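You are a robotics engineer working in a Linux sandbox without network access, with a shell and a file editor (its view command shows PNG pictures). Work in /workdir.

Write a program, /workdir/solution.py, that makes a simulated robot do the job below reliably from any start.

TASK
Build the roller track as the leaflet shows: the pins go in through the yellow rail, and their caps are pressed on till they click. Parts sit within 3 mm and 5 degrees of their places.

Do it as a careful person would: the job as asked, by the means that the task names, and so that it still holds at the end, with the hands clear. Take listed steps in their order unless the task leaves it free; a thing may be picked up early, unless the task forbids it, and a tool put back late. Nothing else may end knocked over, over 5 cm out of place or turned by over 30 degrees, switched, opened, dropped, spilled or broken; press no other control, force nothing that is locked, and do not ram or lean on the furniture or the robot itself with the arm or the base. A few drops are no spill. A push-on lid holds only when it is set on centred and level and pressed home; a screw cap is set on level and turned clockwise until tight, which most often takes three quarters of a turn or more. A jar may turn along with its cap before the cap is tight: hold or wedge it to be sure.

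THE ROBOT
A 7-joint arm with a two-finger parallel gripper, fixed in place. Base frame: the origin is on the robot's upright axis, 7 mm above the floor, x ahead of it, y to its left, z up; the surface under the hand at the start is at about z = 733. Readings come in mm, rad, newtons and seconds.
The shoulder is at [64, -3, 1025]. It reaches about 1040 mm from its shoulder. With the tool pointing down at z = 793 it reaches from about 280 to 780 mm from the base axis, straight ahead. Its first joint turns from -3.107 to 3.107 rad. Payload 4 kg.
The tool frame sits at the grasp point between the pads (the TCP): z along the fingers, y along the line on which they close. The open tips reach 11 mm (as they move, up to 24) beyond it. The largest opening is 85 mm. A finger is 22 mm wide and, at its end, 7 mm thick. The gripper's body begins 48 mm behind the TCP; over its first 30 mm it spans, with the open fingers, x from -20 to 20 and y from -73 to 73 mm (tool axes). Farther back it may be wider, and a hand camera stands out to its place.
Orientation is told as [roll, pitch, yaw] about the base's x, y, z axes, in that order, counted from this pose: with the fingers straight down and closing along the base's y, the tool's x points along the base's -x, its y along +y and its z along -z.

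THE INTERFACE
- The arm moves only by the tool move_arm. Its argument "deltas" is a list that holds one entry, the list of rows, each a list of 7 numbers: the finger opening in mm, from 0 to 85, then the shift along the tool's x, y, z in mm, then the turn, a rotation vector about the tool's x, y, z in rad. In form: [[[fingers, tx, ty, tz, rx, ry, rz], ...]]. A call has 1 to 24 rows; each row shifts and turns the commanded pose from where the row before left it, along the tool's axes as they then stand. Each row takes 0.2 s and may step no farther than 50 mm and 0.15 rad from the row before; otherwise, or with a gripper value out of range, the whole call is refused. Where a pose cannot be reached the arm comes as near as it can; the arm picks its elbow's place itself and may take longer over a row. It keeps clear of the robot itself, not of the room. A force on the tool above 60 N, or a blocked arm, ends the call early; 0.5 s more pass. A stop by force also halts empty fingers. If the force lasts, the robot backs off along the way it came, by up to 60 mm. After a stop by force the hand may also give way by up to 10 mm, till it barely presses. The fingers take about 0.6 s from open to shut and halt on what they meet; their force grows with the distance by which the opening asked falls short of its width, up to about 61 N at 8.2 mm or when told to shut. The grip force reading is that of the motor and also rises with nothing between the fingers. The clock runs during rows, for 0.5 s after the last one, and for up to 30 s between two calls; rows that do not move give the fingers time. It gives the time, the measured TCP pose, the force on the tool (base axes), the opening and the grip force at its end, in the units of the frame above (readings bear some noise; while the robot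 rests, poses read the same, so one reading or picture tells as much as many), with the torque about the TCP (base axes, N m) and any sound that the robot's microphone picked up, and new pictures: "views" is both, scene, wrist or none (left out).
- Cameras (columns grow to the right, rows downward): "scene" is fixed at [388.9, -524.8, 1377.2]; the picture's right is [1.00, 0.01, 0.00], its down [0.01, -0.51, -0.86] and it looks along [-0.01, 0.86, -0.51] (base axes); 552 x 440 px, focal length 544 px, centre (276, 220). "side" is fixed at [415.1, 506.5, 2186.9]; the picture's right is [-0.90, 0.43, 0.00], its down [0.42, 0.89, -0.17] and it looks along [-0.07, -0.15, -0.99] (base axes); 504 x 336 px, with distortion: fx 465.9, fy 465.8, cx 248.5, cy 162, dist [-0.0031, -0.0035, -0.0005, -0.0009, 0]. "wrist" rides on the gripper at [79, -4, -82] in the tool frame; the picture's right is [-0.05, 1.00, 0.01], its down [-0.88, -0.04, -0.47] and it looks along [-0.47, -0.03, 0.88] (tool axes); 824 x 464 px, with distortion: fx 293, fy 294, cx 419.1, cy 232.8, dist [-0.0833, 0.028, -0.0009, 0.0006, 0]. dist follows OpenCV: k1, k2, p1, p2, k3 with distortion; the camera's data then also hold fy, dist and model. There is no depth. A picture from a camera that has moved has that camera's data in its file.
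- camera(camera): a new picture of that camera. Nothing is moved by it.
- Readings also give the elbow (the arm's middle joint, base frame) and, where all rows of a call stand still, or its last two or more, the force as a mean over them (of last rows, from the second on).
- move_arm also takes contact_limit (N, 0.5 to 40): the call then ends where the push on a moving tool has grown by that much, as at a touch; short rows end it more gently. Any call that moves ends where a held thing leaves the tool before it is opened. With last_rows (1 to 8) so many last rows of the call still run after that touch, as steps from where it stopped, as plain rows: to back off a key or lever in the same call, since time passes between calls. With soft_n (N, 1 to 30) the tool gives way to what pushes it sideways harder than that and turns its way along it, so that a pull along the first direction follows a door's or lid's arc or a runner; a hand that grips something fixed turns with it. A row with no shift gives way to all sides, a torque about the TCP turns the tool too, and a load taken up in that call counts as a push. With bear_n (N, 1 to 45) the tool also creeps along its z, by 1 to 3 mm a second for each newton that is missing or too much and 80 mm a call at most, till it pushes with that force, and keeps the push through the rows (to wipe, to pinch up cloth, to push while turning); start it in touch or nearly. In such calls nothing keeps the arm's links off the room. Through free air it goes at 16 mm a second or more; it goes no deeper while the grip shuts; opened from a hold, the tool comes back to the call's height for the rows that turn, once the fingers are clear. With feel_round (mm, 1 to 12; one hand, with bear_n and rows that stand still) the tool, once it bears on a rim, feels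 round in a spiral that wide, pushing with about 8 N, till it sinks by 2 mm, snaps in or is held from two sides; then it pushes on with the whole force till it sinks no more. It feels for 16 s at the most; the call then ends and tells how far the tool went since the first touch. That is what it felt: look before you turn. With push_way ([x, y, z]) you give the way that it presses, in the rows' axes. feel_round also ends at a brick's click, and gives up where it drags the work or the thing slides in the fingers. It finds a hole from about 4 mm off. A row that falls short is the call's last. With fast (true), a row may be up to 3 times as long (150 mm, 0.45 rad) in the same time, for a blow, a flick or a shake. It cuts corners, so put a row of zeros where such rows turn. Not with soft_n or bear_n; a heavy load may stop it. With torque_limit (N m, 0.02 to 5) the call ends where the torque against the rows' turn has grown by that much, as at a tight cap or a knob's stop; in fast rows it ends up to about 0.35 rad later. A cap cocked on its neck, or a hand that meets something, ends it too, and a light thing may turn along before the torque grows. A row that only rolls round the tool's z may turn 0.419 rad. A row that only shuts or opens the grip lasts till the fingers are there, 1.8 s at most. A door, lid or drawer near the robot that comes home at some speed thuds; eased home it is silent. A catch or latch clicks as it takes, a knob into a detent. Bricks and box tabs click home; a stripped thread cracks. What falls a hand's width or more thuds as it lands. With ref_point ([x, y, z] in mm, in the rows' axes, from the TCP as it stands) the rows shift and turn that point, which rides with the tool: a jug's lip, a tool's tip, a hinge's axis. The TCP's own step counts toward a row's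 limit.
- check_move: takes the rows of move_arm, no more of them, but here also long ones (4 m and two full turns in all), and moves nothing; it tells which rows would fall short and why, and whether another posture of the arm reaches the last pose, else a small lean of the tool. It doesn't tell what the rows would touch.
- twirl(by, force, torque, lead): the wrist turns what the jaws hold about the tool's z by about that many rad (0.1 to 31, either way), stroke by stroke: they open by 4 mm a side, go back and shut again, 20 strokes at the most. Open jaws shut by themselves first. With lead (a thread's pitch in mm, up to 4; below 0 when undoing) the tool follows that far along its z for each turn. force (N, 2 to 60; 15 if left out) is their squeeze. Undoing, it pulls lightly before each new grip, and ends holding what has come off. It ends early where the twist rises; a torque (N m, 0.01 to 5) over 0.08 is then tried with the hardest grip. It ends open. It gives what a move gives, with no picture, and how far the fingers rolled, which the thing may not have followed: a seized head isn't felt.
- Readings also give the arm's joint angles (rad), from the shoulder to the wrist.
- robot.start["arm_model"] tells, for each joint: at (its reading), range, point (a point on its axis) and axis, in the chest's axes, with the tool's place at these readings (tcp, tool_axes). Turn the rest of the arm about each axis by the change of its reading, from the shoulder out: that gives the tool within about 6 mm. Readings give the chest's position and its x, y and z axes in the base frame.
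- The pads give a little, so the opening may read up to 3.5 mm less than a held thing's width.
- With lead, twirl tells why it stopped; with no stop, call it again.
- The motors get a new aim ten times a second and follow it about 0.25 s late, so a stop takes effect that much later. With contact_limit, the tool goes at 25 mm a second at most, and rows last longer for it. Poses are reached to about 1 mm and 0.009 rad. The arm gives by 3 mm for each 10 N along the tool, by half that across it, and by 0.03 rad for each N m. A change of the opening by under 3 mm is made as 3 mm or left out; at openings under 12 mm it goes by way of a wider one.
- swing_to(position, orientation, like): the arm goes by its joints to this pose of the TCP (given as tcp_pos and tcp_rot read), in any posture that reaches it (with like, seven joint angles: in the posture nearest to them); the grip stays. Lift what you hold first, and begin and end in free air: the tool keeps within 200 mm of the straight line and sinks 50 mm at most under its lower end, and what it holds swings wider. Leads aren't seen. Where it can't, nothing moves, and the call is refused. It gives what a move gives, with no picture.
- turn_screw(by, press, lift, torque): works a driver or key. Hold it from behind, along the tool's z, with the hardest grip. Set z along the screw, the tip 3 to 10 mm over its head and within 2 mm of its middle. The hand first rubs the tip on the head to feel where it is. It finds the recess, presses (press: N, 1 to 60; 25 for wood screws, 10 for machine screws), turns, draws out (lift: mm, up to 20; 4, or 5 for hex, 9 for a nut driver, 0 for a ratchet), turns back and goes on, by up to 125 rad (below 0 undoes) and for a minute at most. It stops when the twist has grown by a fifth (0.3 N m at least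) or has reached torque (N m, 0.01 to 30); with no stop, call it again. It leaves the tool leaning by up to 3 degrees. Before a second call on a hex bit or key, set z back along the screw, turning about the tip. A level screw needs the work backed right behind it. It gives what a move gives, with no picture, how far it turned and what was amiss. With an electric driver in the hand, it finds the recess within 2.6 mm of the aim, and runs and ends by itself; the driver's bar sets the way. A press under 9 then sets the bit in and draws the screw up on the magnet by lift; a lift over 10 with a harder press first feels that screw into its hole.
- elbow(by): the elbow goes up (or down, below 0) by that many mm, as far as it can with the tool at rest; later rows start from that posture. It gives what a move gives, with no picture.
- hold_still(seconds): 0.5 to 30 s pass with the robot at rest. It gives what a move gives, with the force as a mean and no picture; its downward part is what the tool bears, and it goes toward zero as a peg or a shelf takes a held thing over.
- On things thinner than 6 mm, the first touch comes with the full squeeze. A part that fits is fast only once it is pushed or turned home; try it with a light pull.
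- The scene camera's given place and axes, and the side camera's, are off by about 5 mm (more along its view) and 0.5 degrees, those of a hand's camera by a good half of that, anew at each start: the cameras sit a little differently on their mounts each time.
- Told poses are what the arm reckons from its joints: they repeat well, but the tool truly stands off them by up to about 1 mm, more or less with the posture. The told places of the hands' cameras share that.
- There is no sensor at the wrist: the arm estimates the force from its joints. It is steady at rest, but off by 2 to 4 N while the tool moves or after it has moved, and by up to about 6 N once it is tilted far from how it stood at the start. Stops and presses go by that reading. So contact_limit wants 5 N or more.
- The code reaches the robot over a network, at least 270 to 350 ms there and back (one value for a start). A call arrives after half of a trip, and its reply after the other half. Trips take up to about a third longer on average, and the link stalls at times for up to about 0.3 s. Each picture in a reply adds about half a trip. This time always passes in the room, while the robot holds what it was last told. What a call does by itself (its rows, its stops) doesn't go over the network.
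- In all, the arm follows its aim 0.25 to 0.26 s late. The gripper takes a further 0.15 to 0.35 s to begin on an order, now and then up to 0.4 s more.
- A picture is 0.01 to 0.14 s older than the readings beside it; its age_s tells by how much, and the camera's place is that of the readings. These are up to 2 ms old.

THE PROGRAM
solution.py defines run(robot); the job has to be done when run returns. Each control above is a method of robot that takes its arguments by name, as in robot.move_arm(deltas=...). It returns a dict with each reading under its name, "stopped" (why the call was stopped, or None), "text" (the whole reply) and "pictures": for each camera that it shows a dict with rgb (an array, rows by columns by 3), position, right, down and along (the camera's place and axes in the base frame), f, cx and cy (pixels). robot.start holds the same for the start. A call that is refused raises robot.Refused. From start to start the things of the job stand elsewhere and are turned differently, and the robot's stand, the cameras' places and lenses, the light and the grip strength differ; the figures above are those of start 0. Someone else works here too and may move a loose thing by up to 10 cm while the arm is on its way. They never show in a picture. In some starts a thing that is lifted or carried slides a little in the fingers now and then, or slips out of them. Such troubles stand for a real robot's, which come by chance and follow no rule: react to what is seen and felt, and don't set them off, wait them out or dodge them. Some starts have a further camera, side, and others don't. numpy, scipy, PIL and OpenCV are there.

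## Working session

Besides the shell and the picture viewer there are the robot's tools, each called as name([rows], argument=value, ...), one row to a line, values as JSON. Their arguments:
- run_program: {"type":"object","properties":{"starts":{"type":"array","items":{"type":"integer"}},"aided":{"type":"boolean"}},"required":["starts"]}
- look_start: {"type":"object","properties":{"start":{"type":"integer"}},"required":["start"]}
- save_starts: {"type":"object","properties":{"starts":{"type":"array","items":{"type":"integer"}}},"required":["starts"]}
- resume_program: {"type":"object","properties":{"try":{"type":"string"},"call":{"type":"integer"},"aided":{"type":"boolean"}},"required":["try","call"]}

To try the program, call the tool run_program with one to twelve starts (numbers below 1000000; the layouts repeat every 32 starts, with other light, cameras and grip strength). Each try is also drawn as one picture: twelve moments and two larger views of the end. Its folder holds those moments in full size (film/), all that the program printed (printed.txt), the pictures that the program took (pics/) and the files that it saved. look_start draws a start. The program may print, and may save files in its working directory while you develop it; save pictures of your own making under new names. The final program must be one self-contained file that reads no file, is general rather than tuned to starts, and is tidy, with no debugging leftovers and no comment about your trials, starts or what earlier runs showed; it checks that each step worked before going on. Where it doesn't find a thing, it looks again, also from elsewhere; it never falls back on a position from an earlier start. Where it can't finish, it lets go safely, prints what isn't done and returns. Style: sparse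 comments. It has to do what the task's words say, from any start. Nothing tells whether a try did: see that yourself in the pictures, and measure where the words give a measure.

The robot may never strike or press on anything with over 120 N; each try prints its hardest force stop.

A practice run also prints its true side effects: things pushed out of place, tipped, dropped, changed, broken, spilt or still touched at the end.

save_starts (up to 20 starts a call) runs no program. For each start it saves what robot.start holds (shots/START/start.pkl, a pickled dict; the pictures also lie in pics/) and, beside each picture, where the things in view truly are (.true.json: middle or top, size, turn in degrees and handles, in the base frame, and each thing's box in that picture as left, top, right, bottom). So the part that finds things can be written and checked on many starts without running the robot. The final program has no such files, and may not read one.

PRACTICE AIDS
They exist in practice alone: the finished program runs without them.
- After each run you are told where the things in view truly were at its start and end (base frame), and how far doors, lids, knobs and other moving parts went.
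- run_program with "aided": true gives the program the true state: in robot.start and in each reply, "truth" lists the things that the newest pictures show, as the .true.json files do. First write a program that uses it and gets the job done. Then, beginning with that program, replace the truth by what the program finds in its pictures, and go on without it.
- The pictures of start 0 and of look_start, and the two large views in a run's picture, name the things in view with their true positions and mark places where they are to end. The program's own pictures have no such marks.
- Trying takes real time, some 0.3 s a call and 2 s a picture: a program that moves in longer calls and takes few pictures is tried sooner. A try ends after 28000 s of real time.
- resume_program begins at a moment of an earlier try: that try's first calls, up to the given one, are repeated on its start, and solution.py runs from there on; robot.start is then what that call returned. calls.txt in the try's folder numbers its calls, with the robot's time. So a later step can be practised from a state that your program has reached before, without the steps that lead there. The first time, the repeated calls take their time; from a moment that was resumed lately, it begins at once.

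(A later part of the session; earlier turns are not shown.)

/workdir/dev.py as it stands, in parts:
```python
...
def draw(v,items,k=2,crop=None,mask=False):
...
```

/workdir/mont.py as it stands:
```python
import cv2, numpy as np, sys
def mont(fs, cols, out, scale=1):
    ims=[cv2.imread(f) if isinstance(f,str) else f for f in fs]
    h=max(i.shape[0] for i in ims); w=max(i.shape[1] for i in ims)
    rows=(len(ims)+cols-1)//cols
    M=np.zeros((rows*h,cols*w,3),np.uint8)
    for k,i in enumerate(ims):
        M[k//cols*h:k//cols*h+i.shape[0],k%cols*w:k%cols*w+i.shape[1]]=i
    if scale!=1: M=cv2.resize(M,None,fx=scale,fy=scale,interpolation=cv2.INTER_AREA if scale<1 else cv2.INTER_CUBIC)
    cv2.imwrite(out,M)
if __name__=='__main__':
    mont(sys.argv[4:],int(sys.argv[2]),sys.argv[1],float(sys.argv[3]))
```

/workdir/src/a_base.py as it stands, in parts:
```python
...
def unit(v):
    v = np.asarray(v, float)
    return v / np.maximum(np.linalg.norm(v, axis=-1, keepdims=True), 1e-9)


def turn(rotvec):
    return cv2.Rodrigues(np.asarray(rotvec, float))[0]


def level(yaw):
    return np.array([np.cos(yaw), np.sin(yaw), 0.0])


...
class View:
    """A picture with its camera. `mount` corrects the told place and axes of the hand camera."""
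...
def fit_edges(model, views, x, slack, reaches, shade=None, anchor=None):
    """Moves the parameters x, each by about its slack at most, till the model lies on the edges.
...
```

View /workdir/v/a.png

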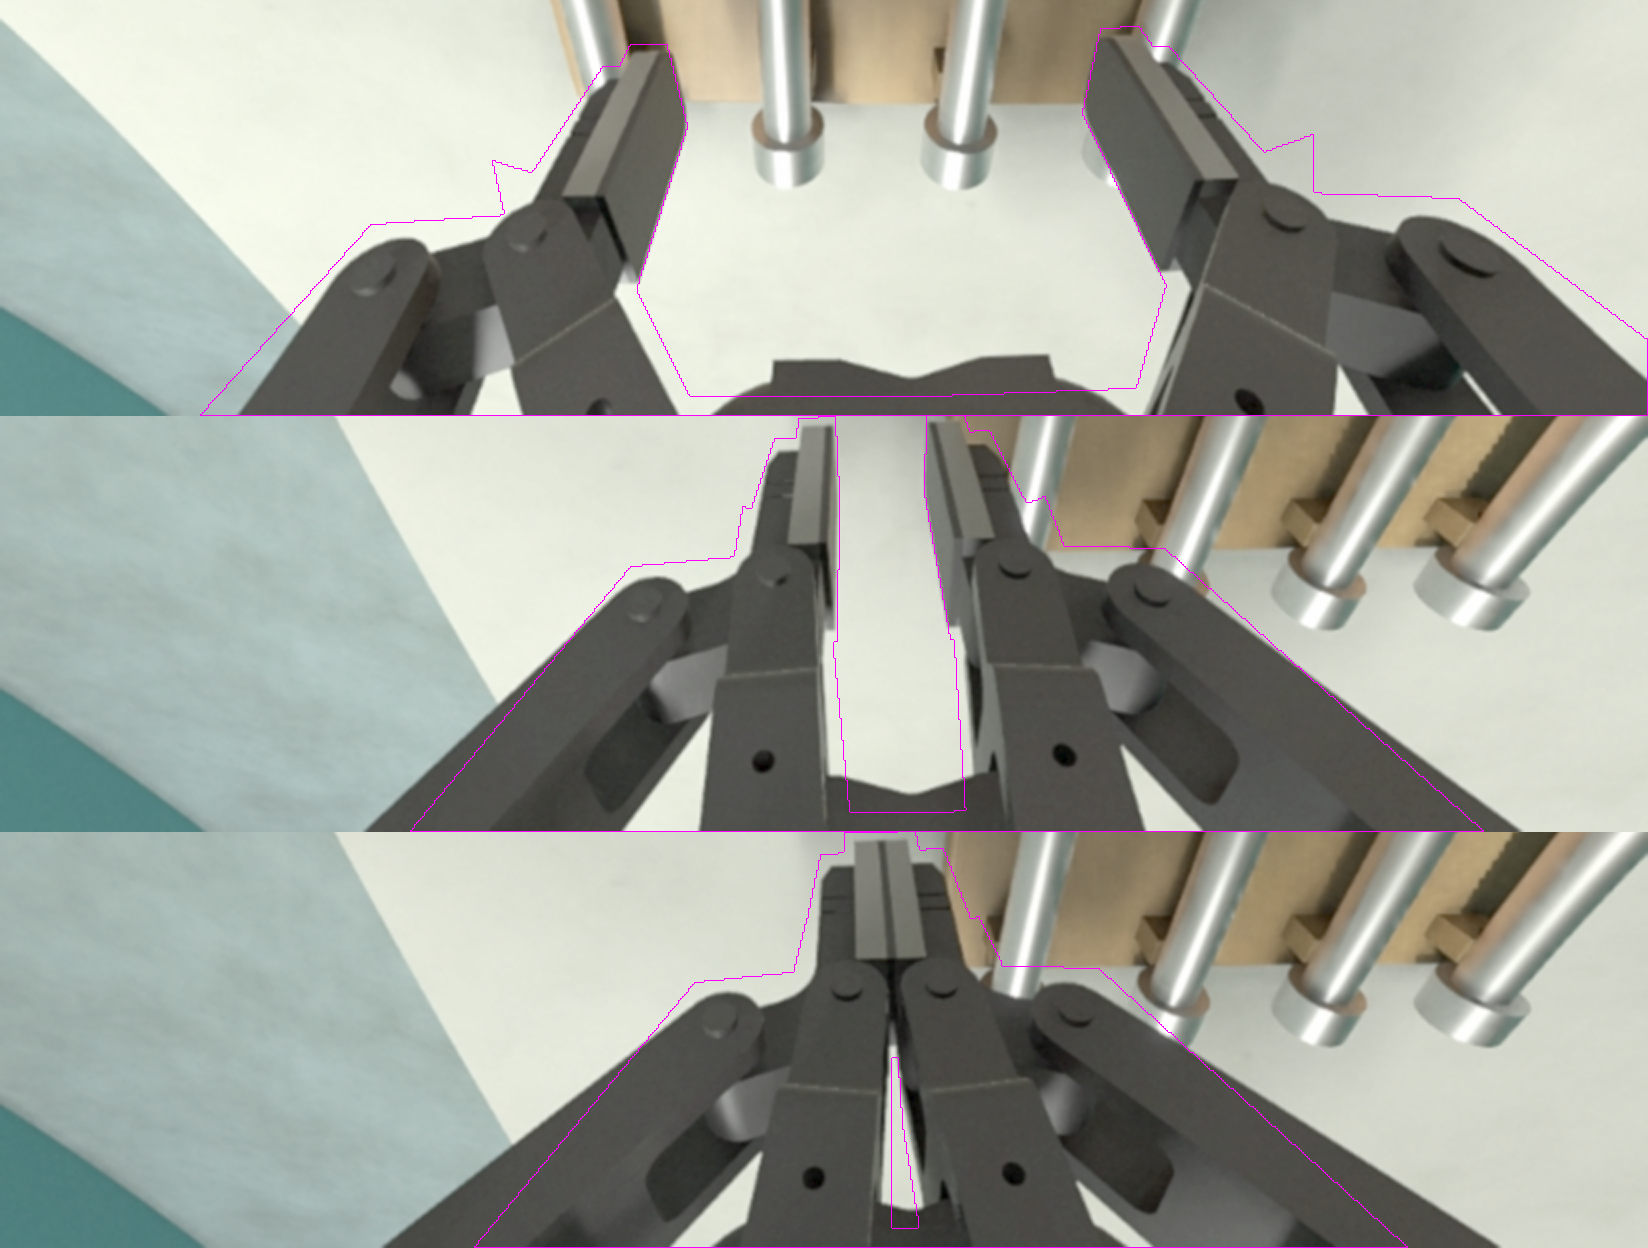

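```bash
cd /workdir && ls && cat src/a_base.py && cat dev.py
```

```text
body.py
camlib.py
common0.py
dev.py
lib0.py
mont.py
pics
runs
shots
solution.py
src
start0
summ.py
t1.py
t2.py
t3.py
v
"""Builds the roller track: rollers into the cradles, pins through the yellow rail, caps on."""
import cv2
import numpy as np
from scipy import ndimage
from scipy.spatial.transform import Rotation

UP = np.array([0.0, 0.0, 1.0])
FINGERS_DOWN = np.diag([-1.0, 1.0, -1.0])
TOLD_TABLE = 733.0
rad = np.radians


# ---------------------------------------------------------------- geometry

def unit(v):
    v = np.asarray(v, float)
    return v / np.maximum(np.linalg.norm(v, axis=-1, keepdims=True), 1e-9)


def turn(rotvec):
    return cv2.Rodrigues(np.asarray(rotvec, float))[0]


def level(yaw):
    return np.array([np.cos(yaw), np.sin(yaw), 0.0])


def heading(v):
    return np.arctan2(v[1], v[0])


def angle_between(a, b):
    return np.arccos(np.clip(unit(a) @ unit(b), -1, 1))


def axes_of(rpy):
    return Rotation.from_euler("xyz", rpy).as_matrix() @ FINGERS_DOWN


def rpy_of(axes):
    return Rotation.from_matrix(axes @ FINGERS_DOWN).as_euler("xyz")


def tip_reach(opening):
    """How far the finger tips stand beyond the TCP; they swing on 57 mm links."""
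    return 24.2 - 57 + np.sqrt(57 ** 2 - (opening / 2 - 5.5) ** 2)


def gripper_solids(opening):
    """Corner points of convex pieces that cover the gripper, in the tool frame."""
    tip, half = tip_reach(opening), opening / 2
    pieces = [
        [(11, half, tip), (11, half + 7.5, tip), (11, half, tip - 39), (11, half + 7.5, tip - 39)],
        [(8, half + 6, tip - 3), (8, half + 13, tip - 3), (8, half + 6, tip - 40), (8, half + 16, tip - 40)],
        [(14, half + 1, tip - 38), (20, half + 13, tip - 38), (20, half + 1, tip - 46),
         (20, 5, -76), (20, 20, -76)],
        [(14, half + 10, tip - 42), (14, half + 30, tip - 44), (14, 48 + 0.6 * half, -62), (14, 20, -70)],
        [(24, 0, -58), (24, 22, -58), (38, 0, -72), (38, 38, -72)],
    ]
    return [np.array([(sx * x, sy * y, z) for x, y, z in piece for sx in (-1, 1)], float)
            for piece in pieces for sy in (-1, 1)]


# ---------------------------------------------------------------- pictures

class View:
    """A picture with its camera. `mount` corrects the told place and axes of the hand camera."""

    def __init__(self, reply, camera="wrist", mount=np.zeros(6)):
        pic = reply["pictures"][camera]
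        self.rgb = cv2.GaussianBlur(np.asarray(pic["rgb"], np.float32), (0, 0), 0.6)
        self.focal = np.array([pic["f"], pic.get("fy", pic["f"])], float)
        self.centre = np.array([pic["cx"], pic["cy"]], float) - 0.5
        self.dist = np.array(pic.get("dist", np.zeros(5)), float)
        u, _, vt = np.linalg.svd(np.array([pic["right"], pic["down"], pic["along"]], float).T)
        self.told = np.array(pic["position"], float), u @ vt
        self.tcp, self.tool = np.array(reply["tcp_pos"], float), axes_of(reply["tcp_rot"])
        self.remount(mount)
        self.free = np.ones(self.rgb.shape[:2], np.uint8)
        if camera == "wrist":
            for solid in gripper_solids(reply["gripper_width"]):
                self.hide(solid @ self.tool.T + self.tcp, 1 if mount.any() else 9)

    def remount(self, mount):
        self.eye = self.told[0] + self.told[1] @ mount[:3]
        self.axes = self.told[1] @ turn(mount[3:])

    def hide(self, points, margin=2):
        hull = cv2.convexHull(self.project(points).round().astype(np.int32))
        cv2.fillConvexPoly(self.free, hull, 0)
        cv2.polylines(self.free, [hull], True, 0, 2 * margin - 1)

    def project(self, points):
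        q = (np.asarray(points, float) - self.eye) @ self.axes
        depth = np.maximum(q[..., 2], 0.3 * np.hypot(q[..., 0], q[..., 1]) + 1e-6)
        x, y = q[..., 0] / depth, q[..., 1] / depth
        k1, k2, p1, p2, k3 = self.dist
        r2 = np.minimum(x * x + y * y, 4.0)
        k = 1 + r2 * (k1 + r2 * (k2 + r2 * k3))
        return np.stack([x * k + 2 * p1 * x * y + p2 * (r2 + 2 * x * x),
                         y * k + p1 * (r2 + 2 * y * y) + 2 * p2 * x * y], -1) * self.focal + self.centre

    def ground(self, uv, height):
        """Where the rays through these pixels meet a level plane."""
        matrix = np.array([[self.focal[0], 0, self.centre[0]], [0, self.focal[1], self.centre[1]], [0, 0, 1]])
        flat = cv2.undistortPoints(np.asarray(uv, float).reshape(-1, 1, 2), matrix, self.dist).reshape(-1, 2)
        rays = np.c_[flat, np.ones(len(flat))] @ self.axes.T
        return self.eye + rays * ((height - self.eye[2]) / np.minimum(rays[:, 2:], -0.02))

    def sees(self, uv, border=3):
        h, w = self.free.shape
        x, y = uv[..., 0].round().astype(int), uv[..., 1].round().astype(int)
        inside = (x >= border) & (x < w - border) & (y >= border) & (y < h - border)
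        return inside & (self.free[y.clip(0, h - 1), x.clip(0, w - 1)] > 0)

    def colour(self, uv):
        grid = np.asarray(uv, np.float32).reshape(len(uv), -1, 2)
        out = cv2.remap(self.rgb, grid, None, cv2.INTER_CUBIC, borderMode=cv2.BORDER_REPLICATE)
        return np.maximum(out, 0).reshape(*np.shape(uv)[:-1], 3)

    def plan(self, height, middle, half, cell):
        """The picture as a map of a level plane: colours, where it is seen, and the cells' places."""
        ticks = np.arange(-half, half + cell / 2, cell)
        x, y = np.meshgrid(middle[0] + ticks, middle[1] + ticks)
        places = np.dstack([x, y, np.full_like(x, height)])
        uv = self.project(places)
        return self.colour(uv), self.sees(uv), places

    def edges(self, uv, normal, reach, shade=None):
        """Offset and strength of the likeliest edge along each normal."""
        steps = np.arange(-reach - 1, reach + 1.01, 0.5)
        strip = self.colour(uv[:, None] + normal[:, None] * steps[:, None])
        if shade is None:
            slope = np.linalg.norm(strip[:, 2:] - strip[:, :-2], axis=2)
            slope *= 10 / np.sqrt(strip.mean((1, 2)) + 15)[:, None]
        else:
            strip = shade(strip)
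            slope = np.abs(strip[:, 2:] - strip[:, :-2])
        before, here, after, steps = slope[:, :-2], slope[:, 1:-1], slope[:, 2:], steps[2:-2]
        merit = np.sqrt(here) * ((here >= before) & (here > after)) * np.exp(-0.8 * (steps / reach) ** 2)
        best = np.arange(len(uv)), merit.argmax(1)
        a, b, c = before[best], here[best], after[best]
        between = np.clip(0.5 * (c - a) / np.maximum(2 * b - a - c, 1e-6), -1, 1)
        return steps[best[1]] + 0.5 * between, b * (merit[best] > 0)


def fit_edges(model, views, x, slack, reaches, shade=None, anchor=None):
    """Moves the parameters x, each by about its slack at most, till the model lies on the edges.

    Returns them with the share of the model's visible points that found an edge, and their count.
    """
    x, slack = np.array(x, float), np.array(slack, float)
    anchor = x.copy() if anchor is None else np.array(anchor, float)
    free = np.flatnonzero(slack)
    support = count = 0
    for reach in reaches:
        matches = []
        for view in views:
            points, tangents, shown = model(x, view, True)
            uv = view.project(points)
            shown = shown & view.sees(uv)
            if shown.any():
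                along = unit(view.project(points[shown] + 0.2 * tangents[shown]) - uv[shown])
                normal = along[:, ::-1] * [1, -1]
                offset, strength = view.edges(uv[shown], normal, reach, shade)
                matches.append((view, shown, normal, uv[shown] + normal * offset[:, None], strength))
        count = sum(m[1].sum() for m in matches)
        if count < 12:
            return x, 0.0, count

        def misses(y):
            return np.concatenate([((view.project(model(y, view, False)[shown]) - goal) * normal).sum(1)
                                   for view, shown, normal, goal, _ in matches])

        strength = np.concatenate([m[4] for m in matches])
        trust = strength ** 2 / (strength ** 2 + 6.0 ** 2)
        miss = misses(x)
        slopes = np.stack([(misses(x + 1e-3 * slack * (np.arange(len(x)) == i)) - miss) / 1e-3 for i in free], 1)
        strayed = (x - anchor)[free] / slack[free]
        step = np.zeros(len(free))
        for width in np.linspace(0.7, 0.2, 5) * reach:
            weight = trust / (1 + ((miss + slopes @ step) / width) ** 2) ** 2 / (0.4 * reach) ** 2
            weighted = slopes.T * weight
            step = -np.linalg.solve(weighted @ slopes + np.eye(len(free)), weighted @ miss + strayed)
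        x[free] += step * slack[free]
        support = np.mean(trust * (np.abs(miss + slopes @ step) < 0.7))
    return x, support, count
import glob, pickle, json, os, sys, time
import numpy as np, cv2
np.set_printoptions(suppress=True,precision=2,linewidth=200)
for _f in sorted(glob.glob('/workdir/src/*.py')): exec(compile(open(_f).read(),_f,'exec'))
from mont import mont
def bgr(v): return np.clip(v.rgb[...,::-1],0,255).astype(np.uint8).copy()
def draw(v,items,k=2,crop=None,mask=False):
    im=bgr(v)
    if mask:
        im=(255*(im/255.)**.6).astype(np.uint8)
    im=cv2.resize(im,None,fx=k,fy=k,interpolation=cv2.INTER_CUBIC)
    if mask:
        cs,_=cv2.findContours(cv2.resize(1-v.free,None,fx=k,fy=k,interpolation=cv2.INTER_NEAREST),cv2.RETR_LIST,cv2.CHAIN_APPROX_NONE); cv2.drawContours(im,cs,-1,(255,0,255),1)
    for model,x in items:
        P,T,ok=model(x,v,True); uv=v.project(P); ok=ok&v.sees(uv)
        for q in uv[ok]: cv2.circle(im,tuple((((q+.5)*k-.5)*16).round().astype(int)),14,(0,255,0),-1,cv2.LINE_AA,4)
    if crop is not None:
        c,h,w=crop; c=np.array(c)*k
        im=cv2.getRectSubPix(im,(int(2*w*k),int(2*h*k)),(float(round(c[0]))-.5,float(round(c[1]))-.5))
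    return im
```

```bash
cd /workdir && cat lib0.py common0.py body.py summ.py mont.py; ls shots | head -50; ls shots/0 shots/0/pics; ls runs runs/013*
```

```text
import numpy as np, cv2, pickle
from scipy.spatial.transform import Rotation as Rot
R0=np.diag([-1.,1.,-1.])
def Rof(rpy): return Rot.from_euler('xyz',rpy).as_matrix()@R0
def rpy_of(R): return Rot.from_matrix(R@R0).as_euler('xyz')
def down(yaw,pitch=0,roll=0): return Rof([roll,pitch,yaw])
class Arm:
    def __init__(s,robot):
        s.r=robot; s.last=robot.start; s.sync(); s.g=min(85,s.last['gripper_width']); s.log=[]
    def sync(s):
        s.p=np.array(s.last['tcp_pos'],float); s.R=Rof(s.last['tcp_rot'])
    def rows(s,p,R,g,step=45,astep=.14):
        p=np.array(p,float)
        w=Rot.from_matrix(s.R.T@R).as_rotvec()
        n=int(max(1,np.ceil(np.linalg.norm(p-s.p)/step),np.ceil(np.linalg.norm(w)/astep)))
        d=(p-s.p)/n; out=[]; dR=Rot.from_rotvec(w/n).as_matrix()
        for i in range(n):
            out.append([float(g),*(s.R.T@d).tolist(),*(w/n).tolist()]); s.R=s.R@dR; s.p=s.p+d
        return out
    def send(s,rows,views=None,**k):
        for i in range(0,len(rows),24):
            kk=dict(k)
            if views and i+24>=len(rows): kk['views']=views
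            s.last=s.r.move_arm(deltas=[rows[i:i+24]],**kk)
            s.log.append(s.last)
            L=s.last
            if not QUIET: print('t=%.1f cmd'%L['time'],s.p.round(1),'at',L['tcp_pos'],'F',L.get('mean force',L['contact_force']),'w',L['gripper_width'],L['gripper_force'],'stop',L['stopped'],{a:b for a,b in L.items() if a not in KN})
            if s.last['stopped'] or any(k.startswith('out of reach') for k in L):
                s.sync(); break
        return s.last
    def go(s,p=None,R=None,g=None,step=45,still=0,**k):
        if g is not None: s.g=g
        rows=s.rows(s.p if p is None else p,s.R if R is None else R,s.g,step)
        rows+=[[float(s.g),0,0,0,0,0,0]]*still
        return s.send(rows,**k)
KN={'mean force','time','tcp_pos','tcp_rot','contact_force','torque','gripper_width','gripper_force','stopped','text','pictures','joint angles','elbow','chest position','chest axes','truth',"joints allow a turn about the tool's z of"}
QUIET=True
np.set_printoptions(suppress=True,precision=2)
d=np.radians
U=np.array([np.cos(d(46)),np.sin(d(46)),0]);V=np.array([-U[1],U[0],0]);Z=np.array([0,0,1.])
def hole(i): return U*(407.6+52.1*i)+V*-92.4+Z*776.2
def tr(a,n):
    print([(t['centre'],t['yaw'],t['tilt']) for t in a.last['truth'] if t['name']==n])
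def uvz(p): p=np.array(p,float); return np.round([p@U,p@V,p[2]],1)
def rep(a,tag=''):
    L=a.last; h=hole(1)+V*50
    o=[]
    for n in ('axle pin','axle cap'):
        t=min((t for t in L['truth'] if t['name']==n),key=lambda t:np.linalg.norm(np.array(t['centre'])-h))
        o.append(uvz(t['centre']))
    print('##',tag,'cmd',uvz(a.p),'tcp',uvz(L['tcp_pos']),'rot',np.degrees(L['tcp_rot']).round(1),'F',uvz(L.get('mean force',L['contact_force'])),'pin',o[0],'cap',o[1],'overlap %.1f'%(o[0][1]+56-o[1][1]+7.5),L['stopped'],{k:b for k,b in L.items() if k not in KN})
def P(u,v,z): return U*u+V*v+Z*z
def servo(a,t,n=4,tol=.2):
    for i in range(n):
        e=t-np.array(a.last['tcp_pos']); 
        if i: e-=V*(e@V)
        if np.linalg.norm(e)<tol: break
        a.go(a.p+e*(1 if i==0 else .8),step=4,still=1)
def home(a):
    h=hole(1)+Z*13
    a.go(np.r_[a.p[:2],840],g=a.g)
    a.go(h-V*35+Z*50,down(d(-44)),g=0)
    a.go(h-V*35,step=25)
    a.go(h-V*24,step=2,still=2); rep(a,'home')
    a.go(h-V*35,step=15)
    a.go(h-V*35+Z*60)
def about(a,c,w,n=3,dp=0):
    Q=Rot.from_rotvec(np.array(w)/n).as_matrix(); rows=[]
    for i in range(n):
        rows+=a.rows(c+Q@(a.p-c)+dp/n,Q@a.R,a.g); c=c+dp/n
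    a.send(rows+[[a.g,0,0,0,0,0,0]]*2,views='wrist')
def run(robot):
    a=Arm(robot); a.g=0
    a.go(P(459,8,850),down(d(-44)),g=32,views='wrist')
    a.go(P(459,8,793),step=15,views='wrist')
    a.go(g=0,still=3,views='wrist'); rep(a,'grip')
    for k in range(2):
        about(a,a.p-V*11,Z*.05); rep(a,'tilt')
    a.go(a.p+U*10,step=2,still=2,views='wrist'); rep(a,'load')
    for k in range(4):
        about(a,a.p-V*11-U*6.5,-Z*.05); rep(a,'rock')
    a.go(a.p-U*20,step=2,still=2,views='wrist'); rep(a,'load')
    for k in range(4):
        about(a,a.p-V*11+U*6.5,Z*.05); rep(a,'rock')
import pickle, json, numpy as np
def things(s):
    st=pickle.load(open(f'shots/{s}/start.pkl','rb'))
    T={}
    for c in st['pictures']:
        for t in json.load(open(f'shots/{s}/pics/000_{c}.true.json'))['things']:
            T[(t['name'],tuple(t['centre']))]=t
    return st,list(T.values())
if __name__=='__main__':
  for s in range(32):
    st,T=things(s)
    tz=min(t['foot_top_z'][0] for t in T if t['name']=='roller')-18.3
    o=f"{s} {len(st['pictures'])} f{st['pictures']['wrist']['f']:.0f} b{np.degrees(np.arctan2(st['tcp_pos'][1],st['tcp_pos'][0]-60)):.0f}"
    for n in ('roller','axle pin','axle cap'):
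        L=[t for t in T if t['name']==n]
        r=[np.hypot(t['centre'][0]-60,t['centre'][1]) for t in L]; c=np.mean([t['centre'] for t in L],0)
        o+=f" | {n[-3:]} r{min(r):.0f}-{max(r):.0f} b{np.degrees(np.arctan2(c[1],c[0]-60)):.0f} "+','.join(f"{t['centre'][2]-tz:.0f}"+('' if abs(t['tilt']-90)<2 else f"/{t['tilt']}") for t in (L if n=='axle pin' or any(abs(t['tilt']-90)>=2 for t in L) else L[:1]))
    for t in T:
        if t['name']=='leaflet': o+=f" | leaf r{np.hypot(t['centre'][0]-60,t['centre'][1]):.0f} {t['size']}"
    print(o)
import cv2, numpy as np, sys
def mont(fs, cols, out, scale=1):
    ims=[cv2.imread(f) if isinstance(f,str) else f for f in fs]
    h=max(i.shape[0] for i in ims); w=max(i.shape[1] for i in ims)
    rows=(len(ims)+cols-1)//cols
    M=np.zeros((rows*h,cols*w,3),np.uint8)
    for k,i in enumerate(ims):
        M[k//cols*h:k//cols*h+i.shape[0],k%cols*w:k%cols*w+i.shape[1]]=i
    if scale!=1: M=cv2.resize(M,None,fx=scale,fy=scale,interpolation=cv2.INTER_AREA if scale<1 else cv2.INTER_CUBIC)
    cv2.imwrite(out,M)
if __name__=='__main__':
    mont(sys.argv[4:],int(sys.argv[2]),sys.argv[1],float(sys.argv[3]))
0
1
10
11
12
13
14
15
16
17
18
19
2
20
21
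22
23
24
25
26
27
28
29
3
30
31
4
5
6
7
8
9
shots/0:
pics
start.pkl

shots/0/pics:
000_scene.json
000_scene.png
000_scene.true.json
000_side.json
000_side.png
000_side.true.json
000_wrist.json
000_wrist.png
000_wrist.true.json
runs:
003_start0
004_start0
005_start0
006_start0
007_start0
008_start0
009_start0
010_start0
011_start0
012_start0
013_start0

runs/013_start0:
calls.txt
film
film.png
pics
printed.txt
solution.py
```

```bash
cd /workdir && python3 mont.py v/a.png 2 1 start0/pics/000_wrist.png start0/pics/000_scene.png; ls runs/004_start0/pics | head -60; cat runs/004_start0/solution.py | tail -30
```

```text
000_scene.json
000_scene.png
000_side.json
000_side.png
000_wrist.json
000_wrist.png
001_wrist.json
001_wrist.png
002_wrist.json
002_wrist.png
003_wrist.json
003_wrist.png
006_wrist.json
006_wrist.png
007_wrist.json
007_wrist.png
008_wrist.json
008_wrist.png
010_wrist.json
010_wrist.png
012_wrist.json
012_wrist.png
014_wrist.json
014_wrist.png
017_wrist.json
017_wrist.png
018_wrist.json
018_wrist.png
019_wrist.json
019_wrist.png
021_wrist.json
021_wrist.png
022_wrist.json
022_wrist.png
025_wrist.json
025_wrist.png
026_wrist.json
026_wrist.png
027_wrist.json
027_wrist.png
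029_wrist.json
029_wrist.png
030_wrist.json
030_wrist.png
032_wrist.json
032_wrist.png
        return s.send(rows,**k)
KN={'time','tcp_pos','tcp_rot','contact_force','torque','gripper_width','gripper_force','stopped','text','pictures','joint angles','elbow','chest position','chest axes','truth',"joints allow a turn about the tool's z of"}
def run(robot):
    a=Arm(robot)
    d=np.radians
    a.go([360,300,900],down(d(-44),d(0)),views='wrist')
    a.go([370,280,840],down(d(-44),d(0)),views='wrist')
    a.go([345,305,810],down(d(-44),d(-25)),views='wrist')
    a.go([330,325,860],down(d(-44),d(0)))
    a.go([222,411,820],down(d(-16),d(0)),views='wrist')
    a.go([216,388,800],down(d(-16),d(0)),views='wrist')
    a.go([222,411,820],down(d(-106),d(0)),views='wrist')
    a.go([216,388,800],down(d(-196),d(0)),views='wrist')
    a.go([222,411,860],down(d(-196),d(0)))
    a.go([167,584,840],down(d(-62),d(0)),views='wrist')
    a.go([167,584,840],down(d(-152),d(0)),views='wrist')
    a.go([300,300,880],down(d(-134),d(0)))
    a.go([390,260,880],down(d(-134),d(0)),views='wrist')
    a.go([390,260,900],down(d(-224),d(0)),views='wrist')
    a.go([390,260,840],down(d(-224),d(0)),views='wrist')
    a.go([405,245,810],down(d(-224),d(-25)),views='wrist')
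    a.go([440,210,790],down(d(-224),d(-45)),views='wrist')
    a.go([440,210,860],down(d(-224),d(0)))
    a.go([653,168,860],down(d(-224),d(0)),views='wrist')
    a.go([653,168,800],down(d(-224),d(0)),views='wrist')
    a.go([653,168,820],down(d(-134),d(0)),views='wrist')
    a.go([653,168,800],down(d(-44),d(0)),views='wrist')
    a.go([560,100,800],g=20,still=4,views='wrist')
    a.go(g=0,still=4,views='wrist')
    pickle.dump(a.log,open('log.pkl','wb'))
```

View /workdir/v/a.png

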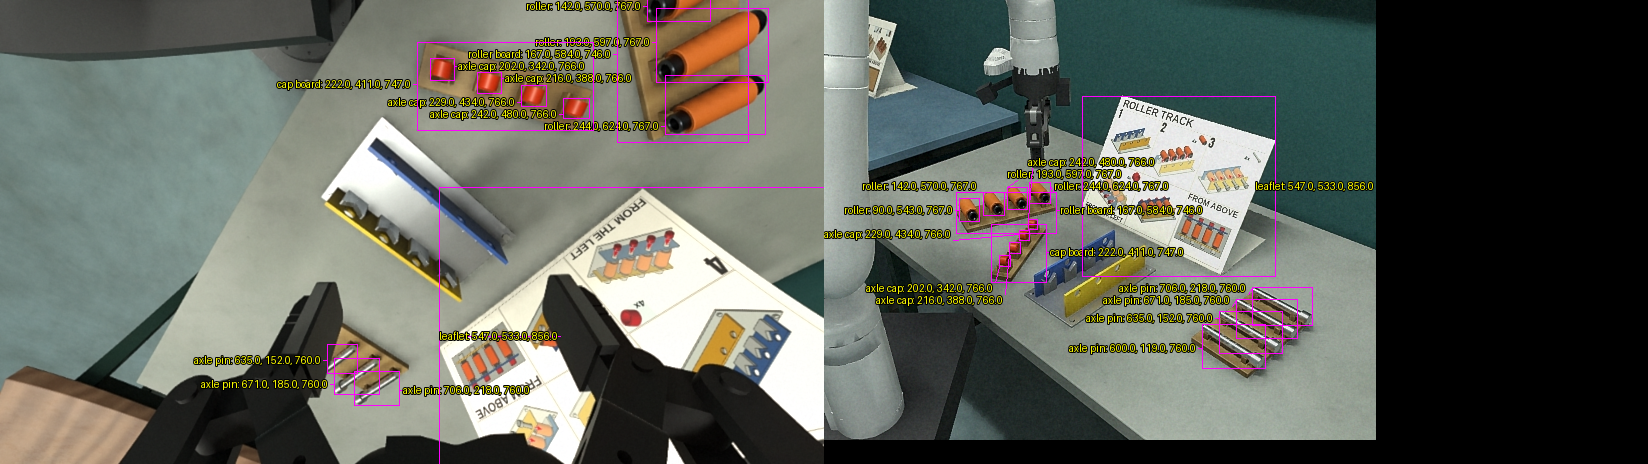

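```bash
cd /workdir && P=runs/004_start0/pics; python3 mont.py v/a.png 2 1 $P/001_wrist.png $P/002_wrist.png $P/003_wrist.png $P/017_wrist.png $P/019_wrist.png $P/021_wrist.png
```

```text
(no output)
```

View /workdir/v/a.png

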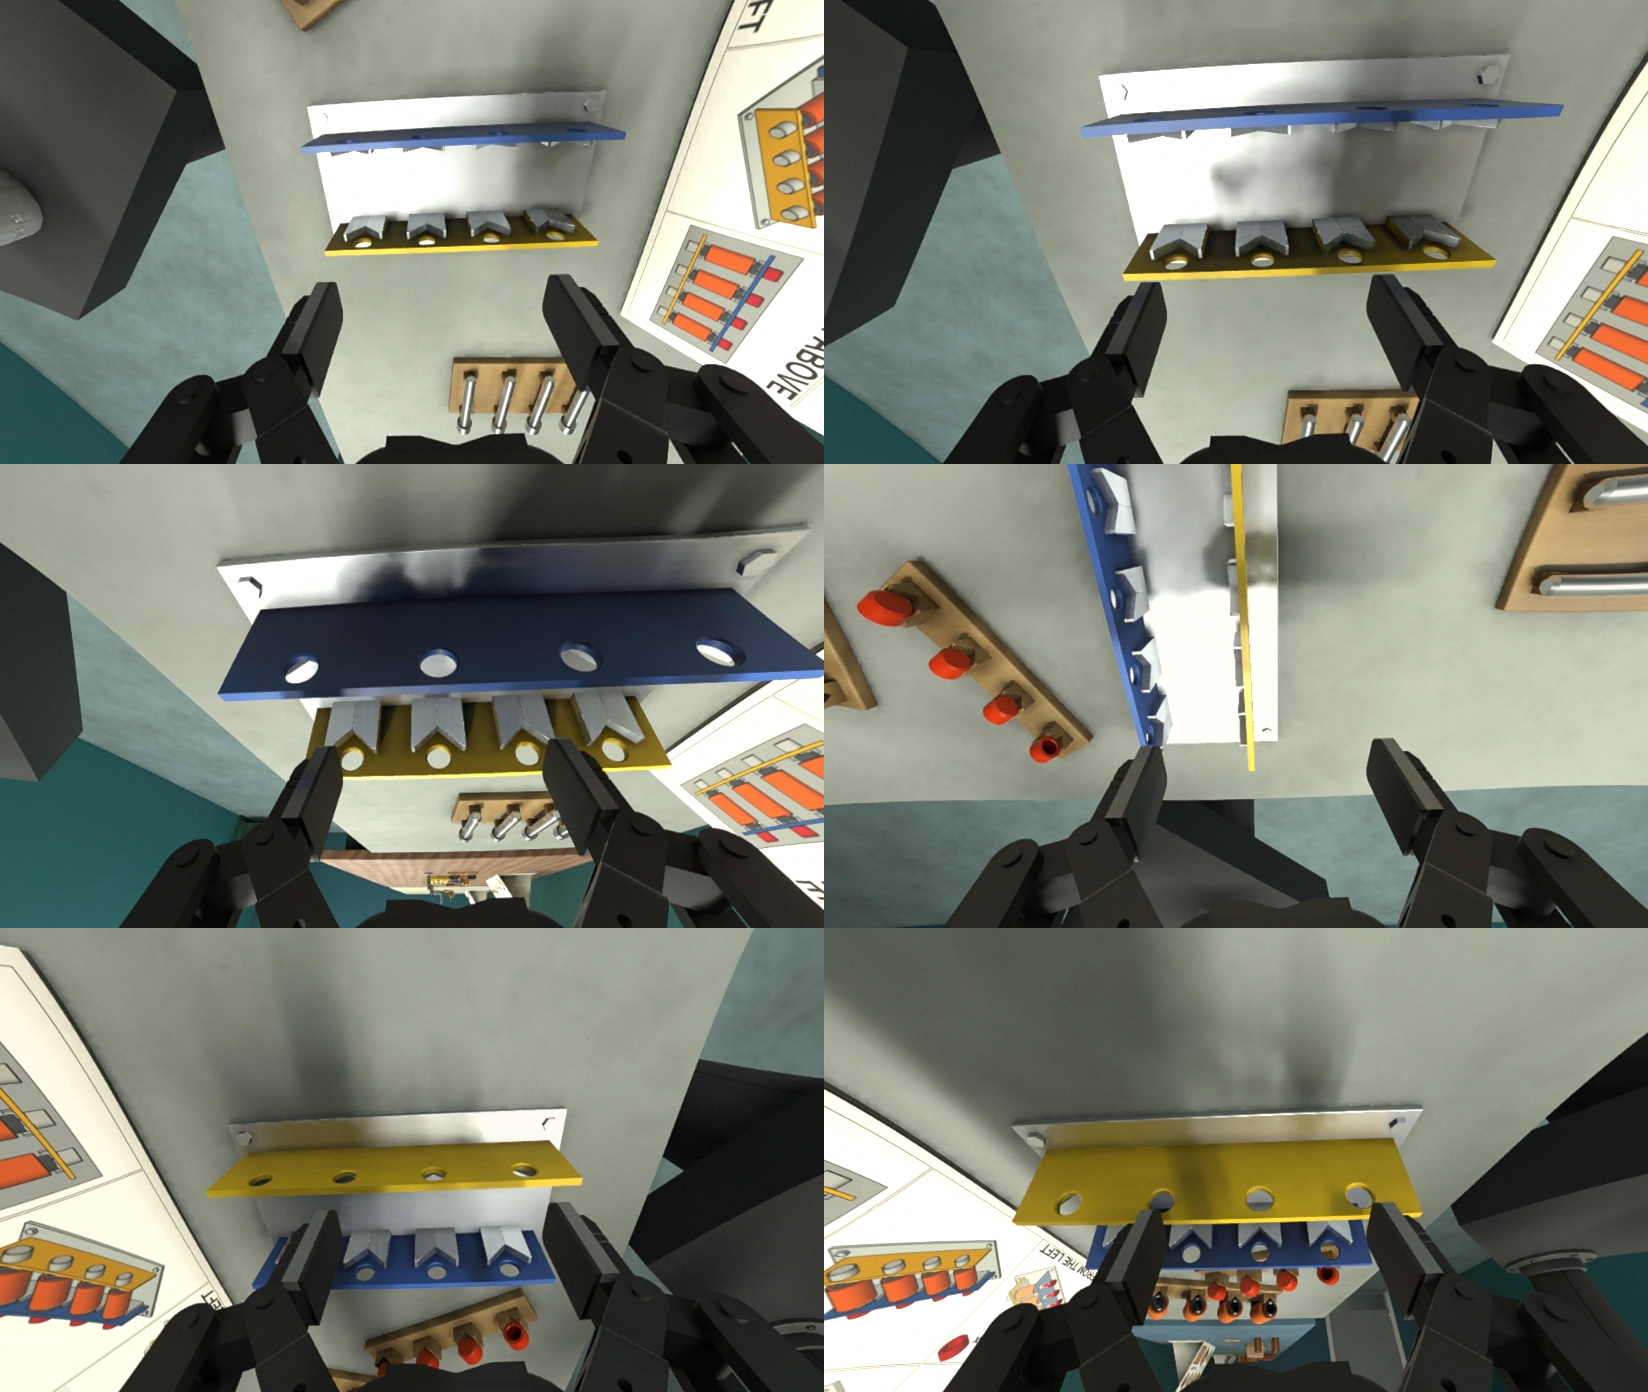

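```bash
cd /workdir && cat > t4.py <<'EOF'
from dev import *
log=pickle.load(open('runs/004_start0/log.pkl','rb'))
R=[l for l in log if l.get('pictures')]
def gframe(x,view,full):
    cx,cy,cz,yaw,pitch,hl,hw,th,top,rb,ch,cr=x[:12]
    B=np.stack([level(yaw),level(yaw+np.pi/2),UP]); c=np.array([cx,cy,cz])
    eye=B@(view.eye-c)
    P=[];T=[];S=[]
    t=np.linspace(-1,1,40); a=np.linspace(0,2*np.pi,20,endpoint=False)
    for side in(-1,1):
        v0=side*(hw-th/2)
        for f in(-1,1):
            v=v0+f*th/2; face=(eye[1]-v)*f>0
            P.append(np.c_[t*(hl-2),0*t+v,0*t+top]);T.append(np.tile([1,0,0],(40,1)));S.append(np.full(40,not face))
            for e in(-1,1):
                end=(eye[0]-e*hl)*e>0
                z=np.linspace(top-1.5,-25,10)
                P.append(np.c_[0*z+e*hl,0*z+v,z]);T.append(np.tile([0,0,1],(10,1)));S.append(np.full(10,face!=end))
        for e in(-1,1):
            end=(eye[0]-e*hl)*e>0
            v=v0+np.array([-.2,0,.2])*th
            P.append(np.c_[0*v+e*hl,v,0*v+top]);T.append(np.tile([0,1,0],(3,1)));S.append(np.full(3,not end))
        rings=[(rb+cr,-th/2),(rb,ch-th/2),(rb,th/2-ch),(rb+cr,th/2)]
        for k in range(4):
            u0=(k-1.5)*pitch
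            for r,dv in rings:
                p=np.c_[u0+r*np.cos(a),0*a+v0+dv,r*np.sin(a)]
                ok=np.ones(20,bool)
                if full:
                    d=p-eye
                    for r2,dv2 in rings:
                        q=p+d*((dv2-dv)/d[:,1:2]); ok&=np.hypot(q[:,0]-u0,q[:,2])<r2+.01
                    ok&=np.abs(unit(d)[:,1])>.42
                P.append(p);T.append(np.c_[-np.sin(a),0*a,np.cos(a)]);S.append(ok)
    P=np.vstack(P)@B+c
    m=x[12:18]
    P=((P-view.eye)@view.axes-m[:3])@turn(m[3:])@view.axes.T+view.eye
    return (P,np.vstack(T)@B,np.concatenate(S)) if full else P
if __name__=='__main__':
    V=[View(R[i]) for i in (0,1,2,9,10,11,12,13)]
    U=level(rad(46));W=level(rad(136)); c=U*485.7-W*92.4
    x=np.r_[c[:2],776.2,rad(46),52.1,107,43.1,4,11,7,1,1,np.zeros(6)]
    t=time.time()
    x,s,n=fit_edges(gframe,V,x,[5,5,5,.05]+[0]*8+[3,3,3,.006,.006,.006],[10,8,6,4,3]);print(x,s,n)
    x,s,n=fit_edges(gframe,V,x,[5,5,5,.05]+[1]*8+[3,3,3,.006,.006,.006],[3,2,2,2,1.5,1.5]);print(x,np.degrees(x[[3,15,16,17]]),s,n,time.time()-t)
    for v in V:
        y,s,n=fit_edges(gframe,[v],x,[5,5,5,.05]+[0]*14,[2,1.5]); print(y[:3]-x[:3],np.degrees(y[3]-x[3]).round(2),round(s,2),n)
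    mont([draw(V[i],[(gframe,x)],2,((500,190),130,330)) for i in (1,2)]+[draw(V[6],[(gframe,x)],2,((400,260),130,330))],1,'v/a.png')
EOF
python3 t4.py
```

```text
[405.04 286.65 771.83   0.8   52.1  107.    43.1    4.    11.     7.     1.     1.    -0.46  -4.34   1.46   0.    -0.     0.  ] 0.15949082 1397
[405.36 286.97 770.25   0.8   52.43 107.13  43.15   3.23  11.37   6.84   1.03   1.    -0.16  -6.29   1.67  -0.    -0.     0.  ] [45.71 -0.02 -0.27  0.25] 0.17622197 1422 1.589782476425171
[ 0.42 -0.53  0.21] -0.06 0.09 154
[-0.14  0.34 -0.17] -0.28 0.11 154
[-0.23  0.26  0.37] -0.1 0.17 209
[0.25 0.73 0.67] -0.07 0.02 99
[0.3  0.24 0.16] 0.01 0.34 188
[-0.1   0.11 -0.16] -0.09 0.14 158
[-0.35  0.09 -0.34] -0.05 0.19 242
[ 0.19 -0.15  0.03] -0.06 0.31 206
```

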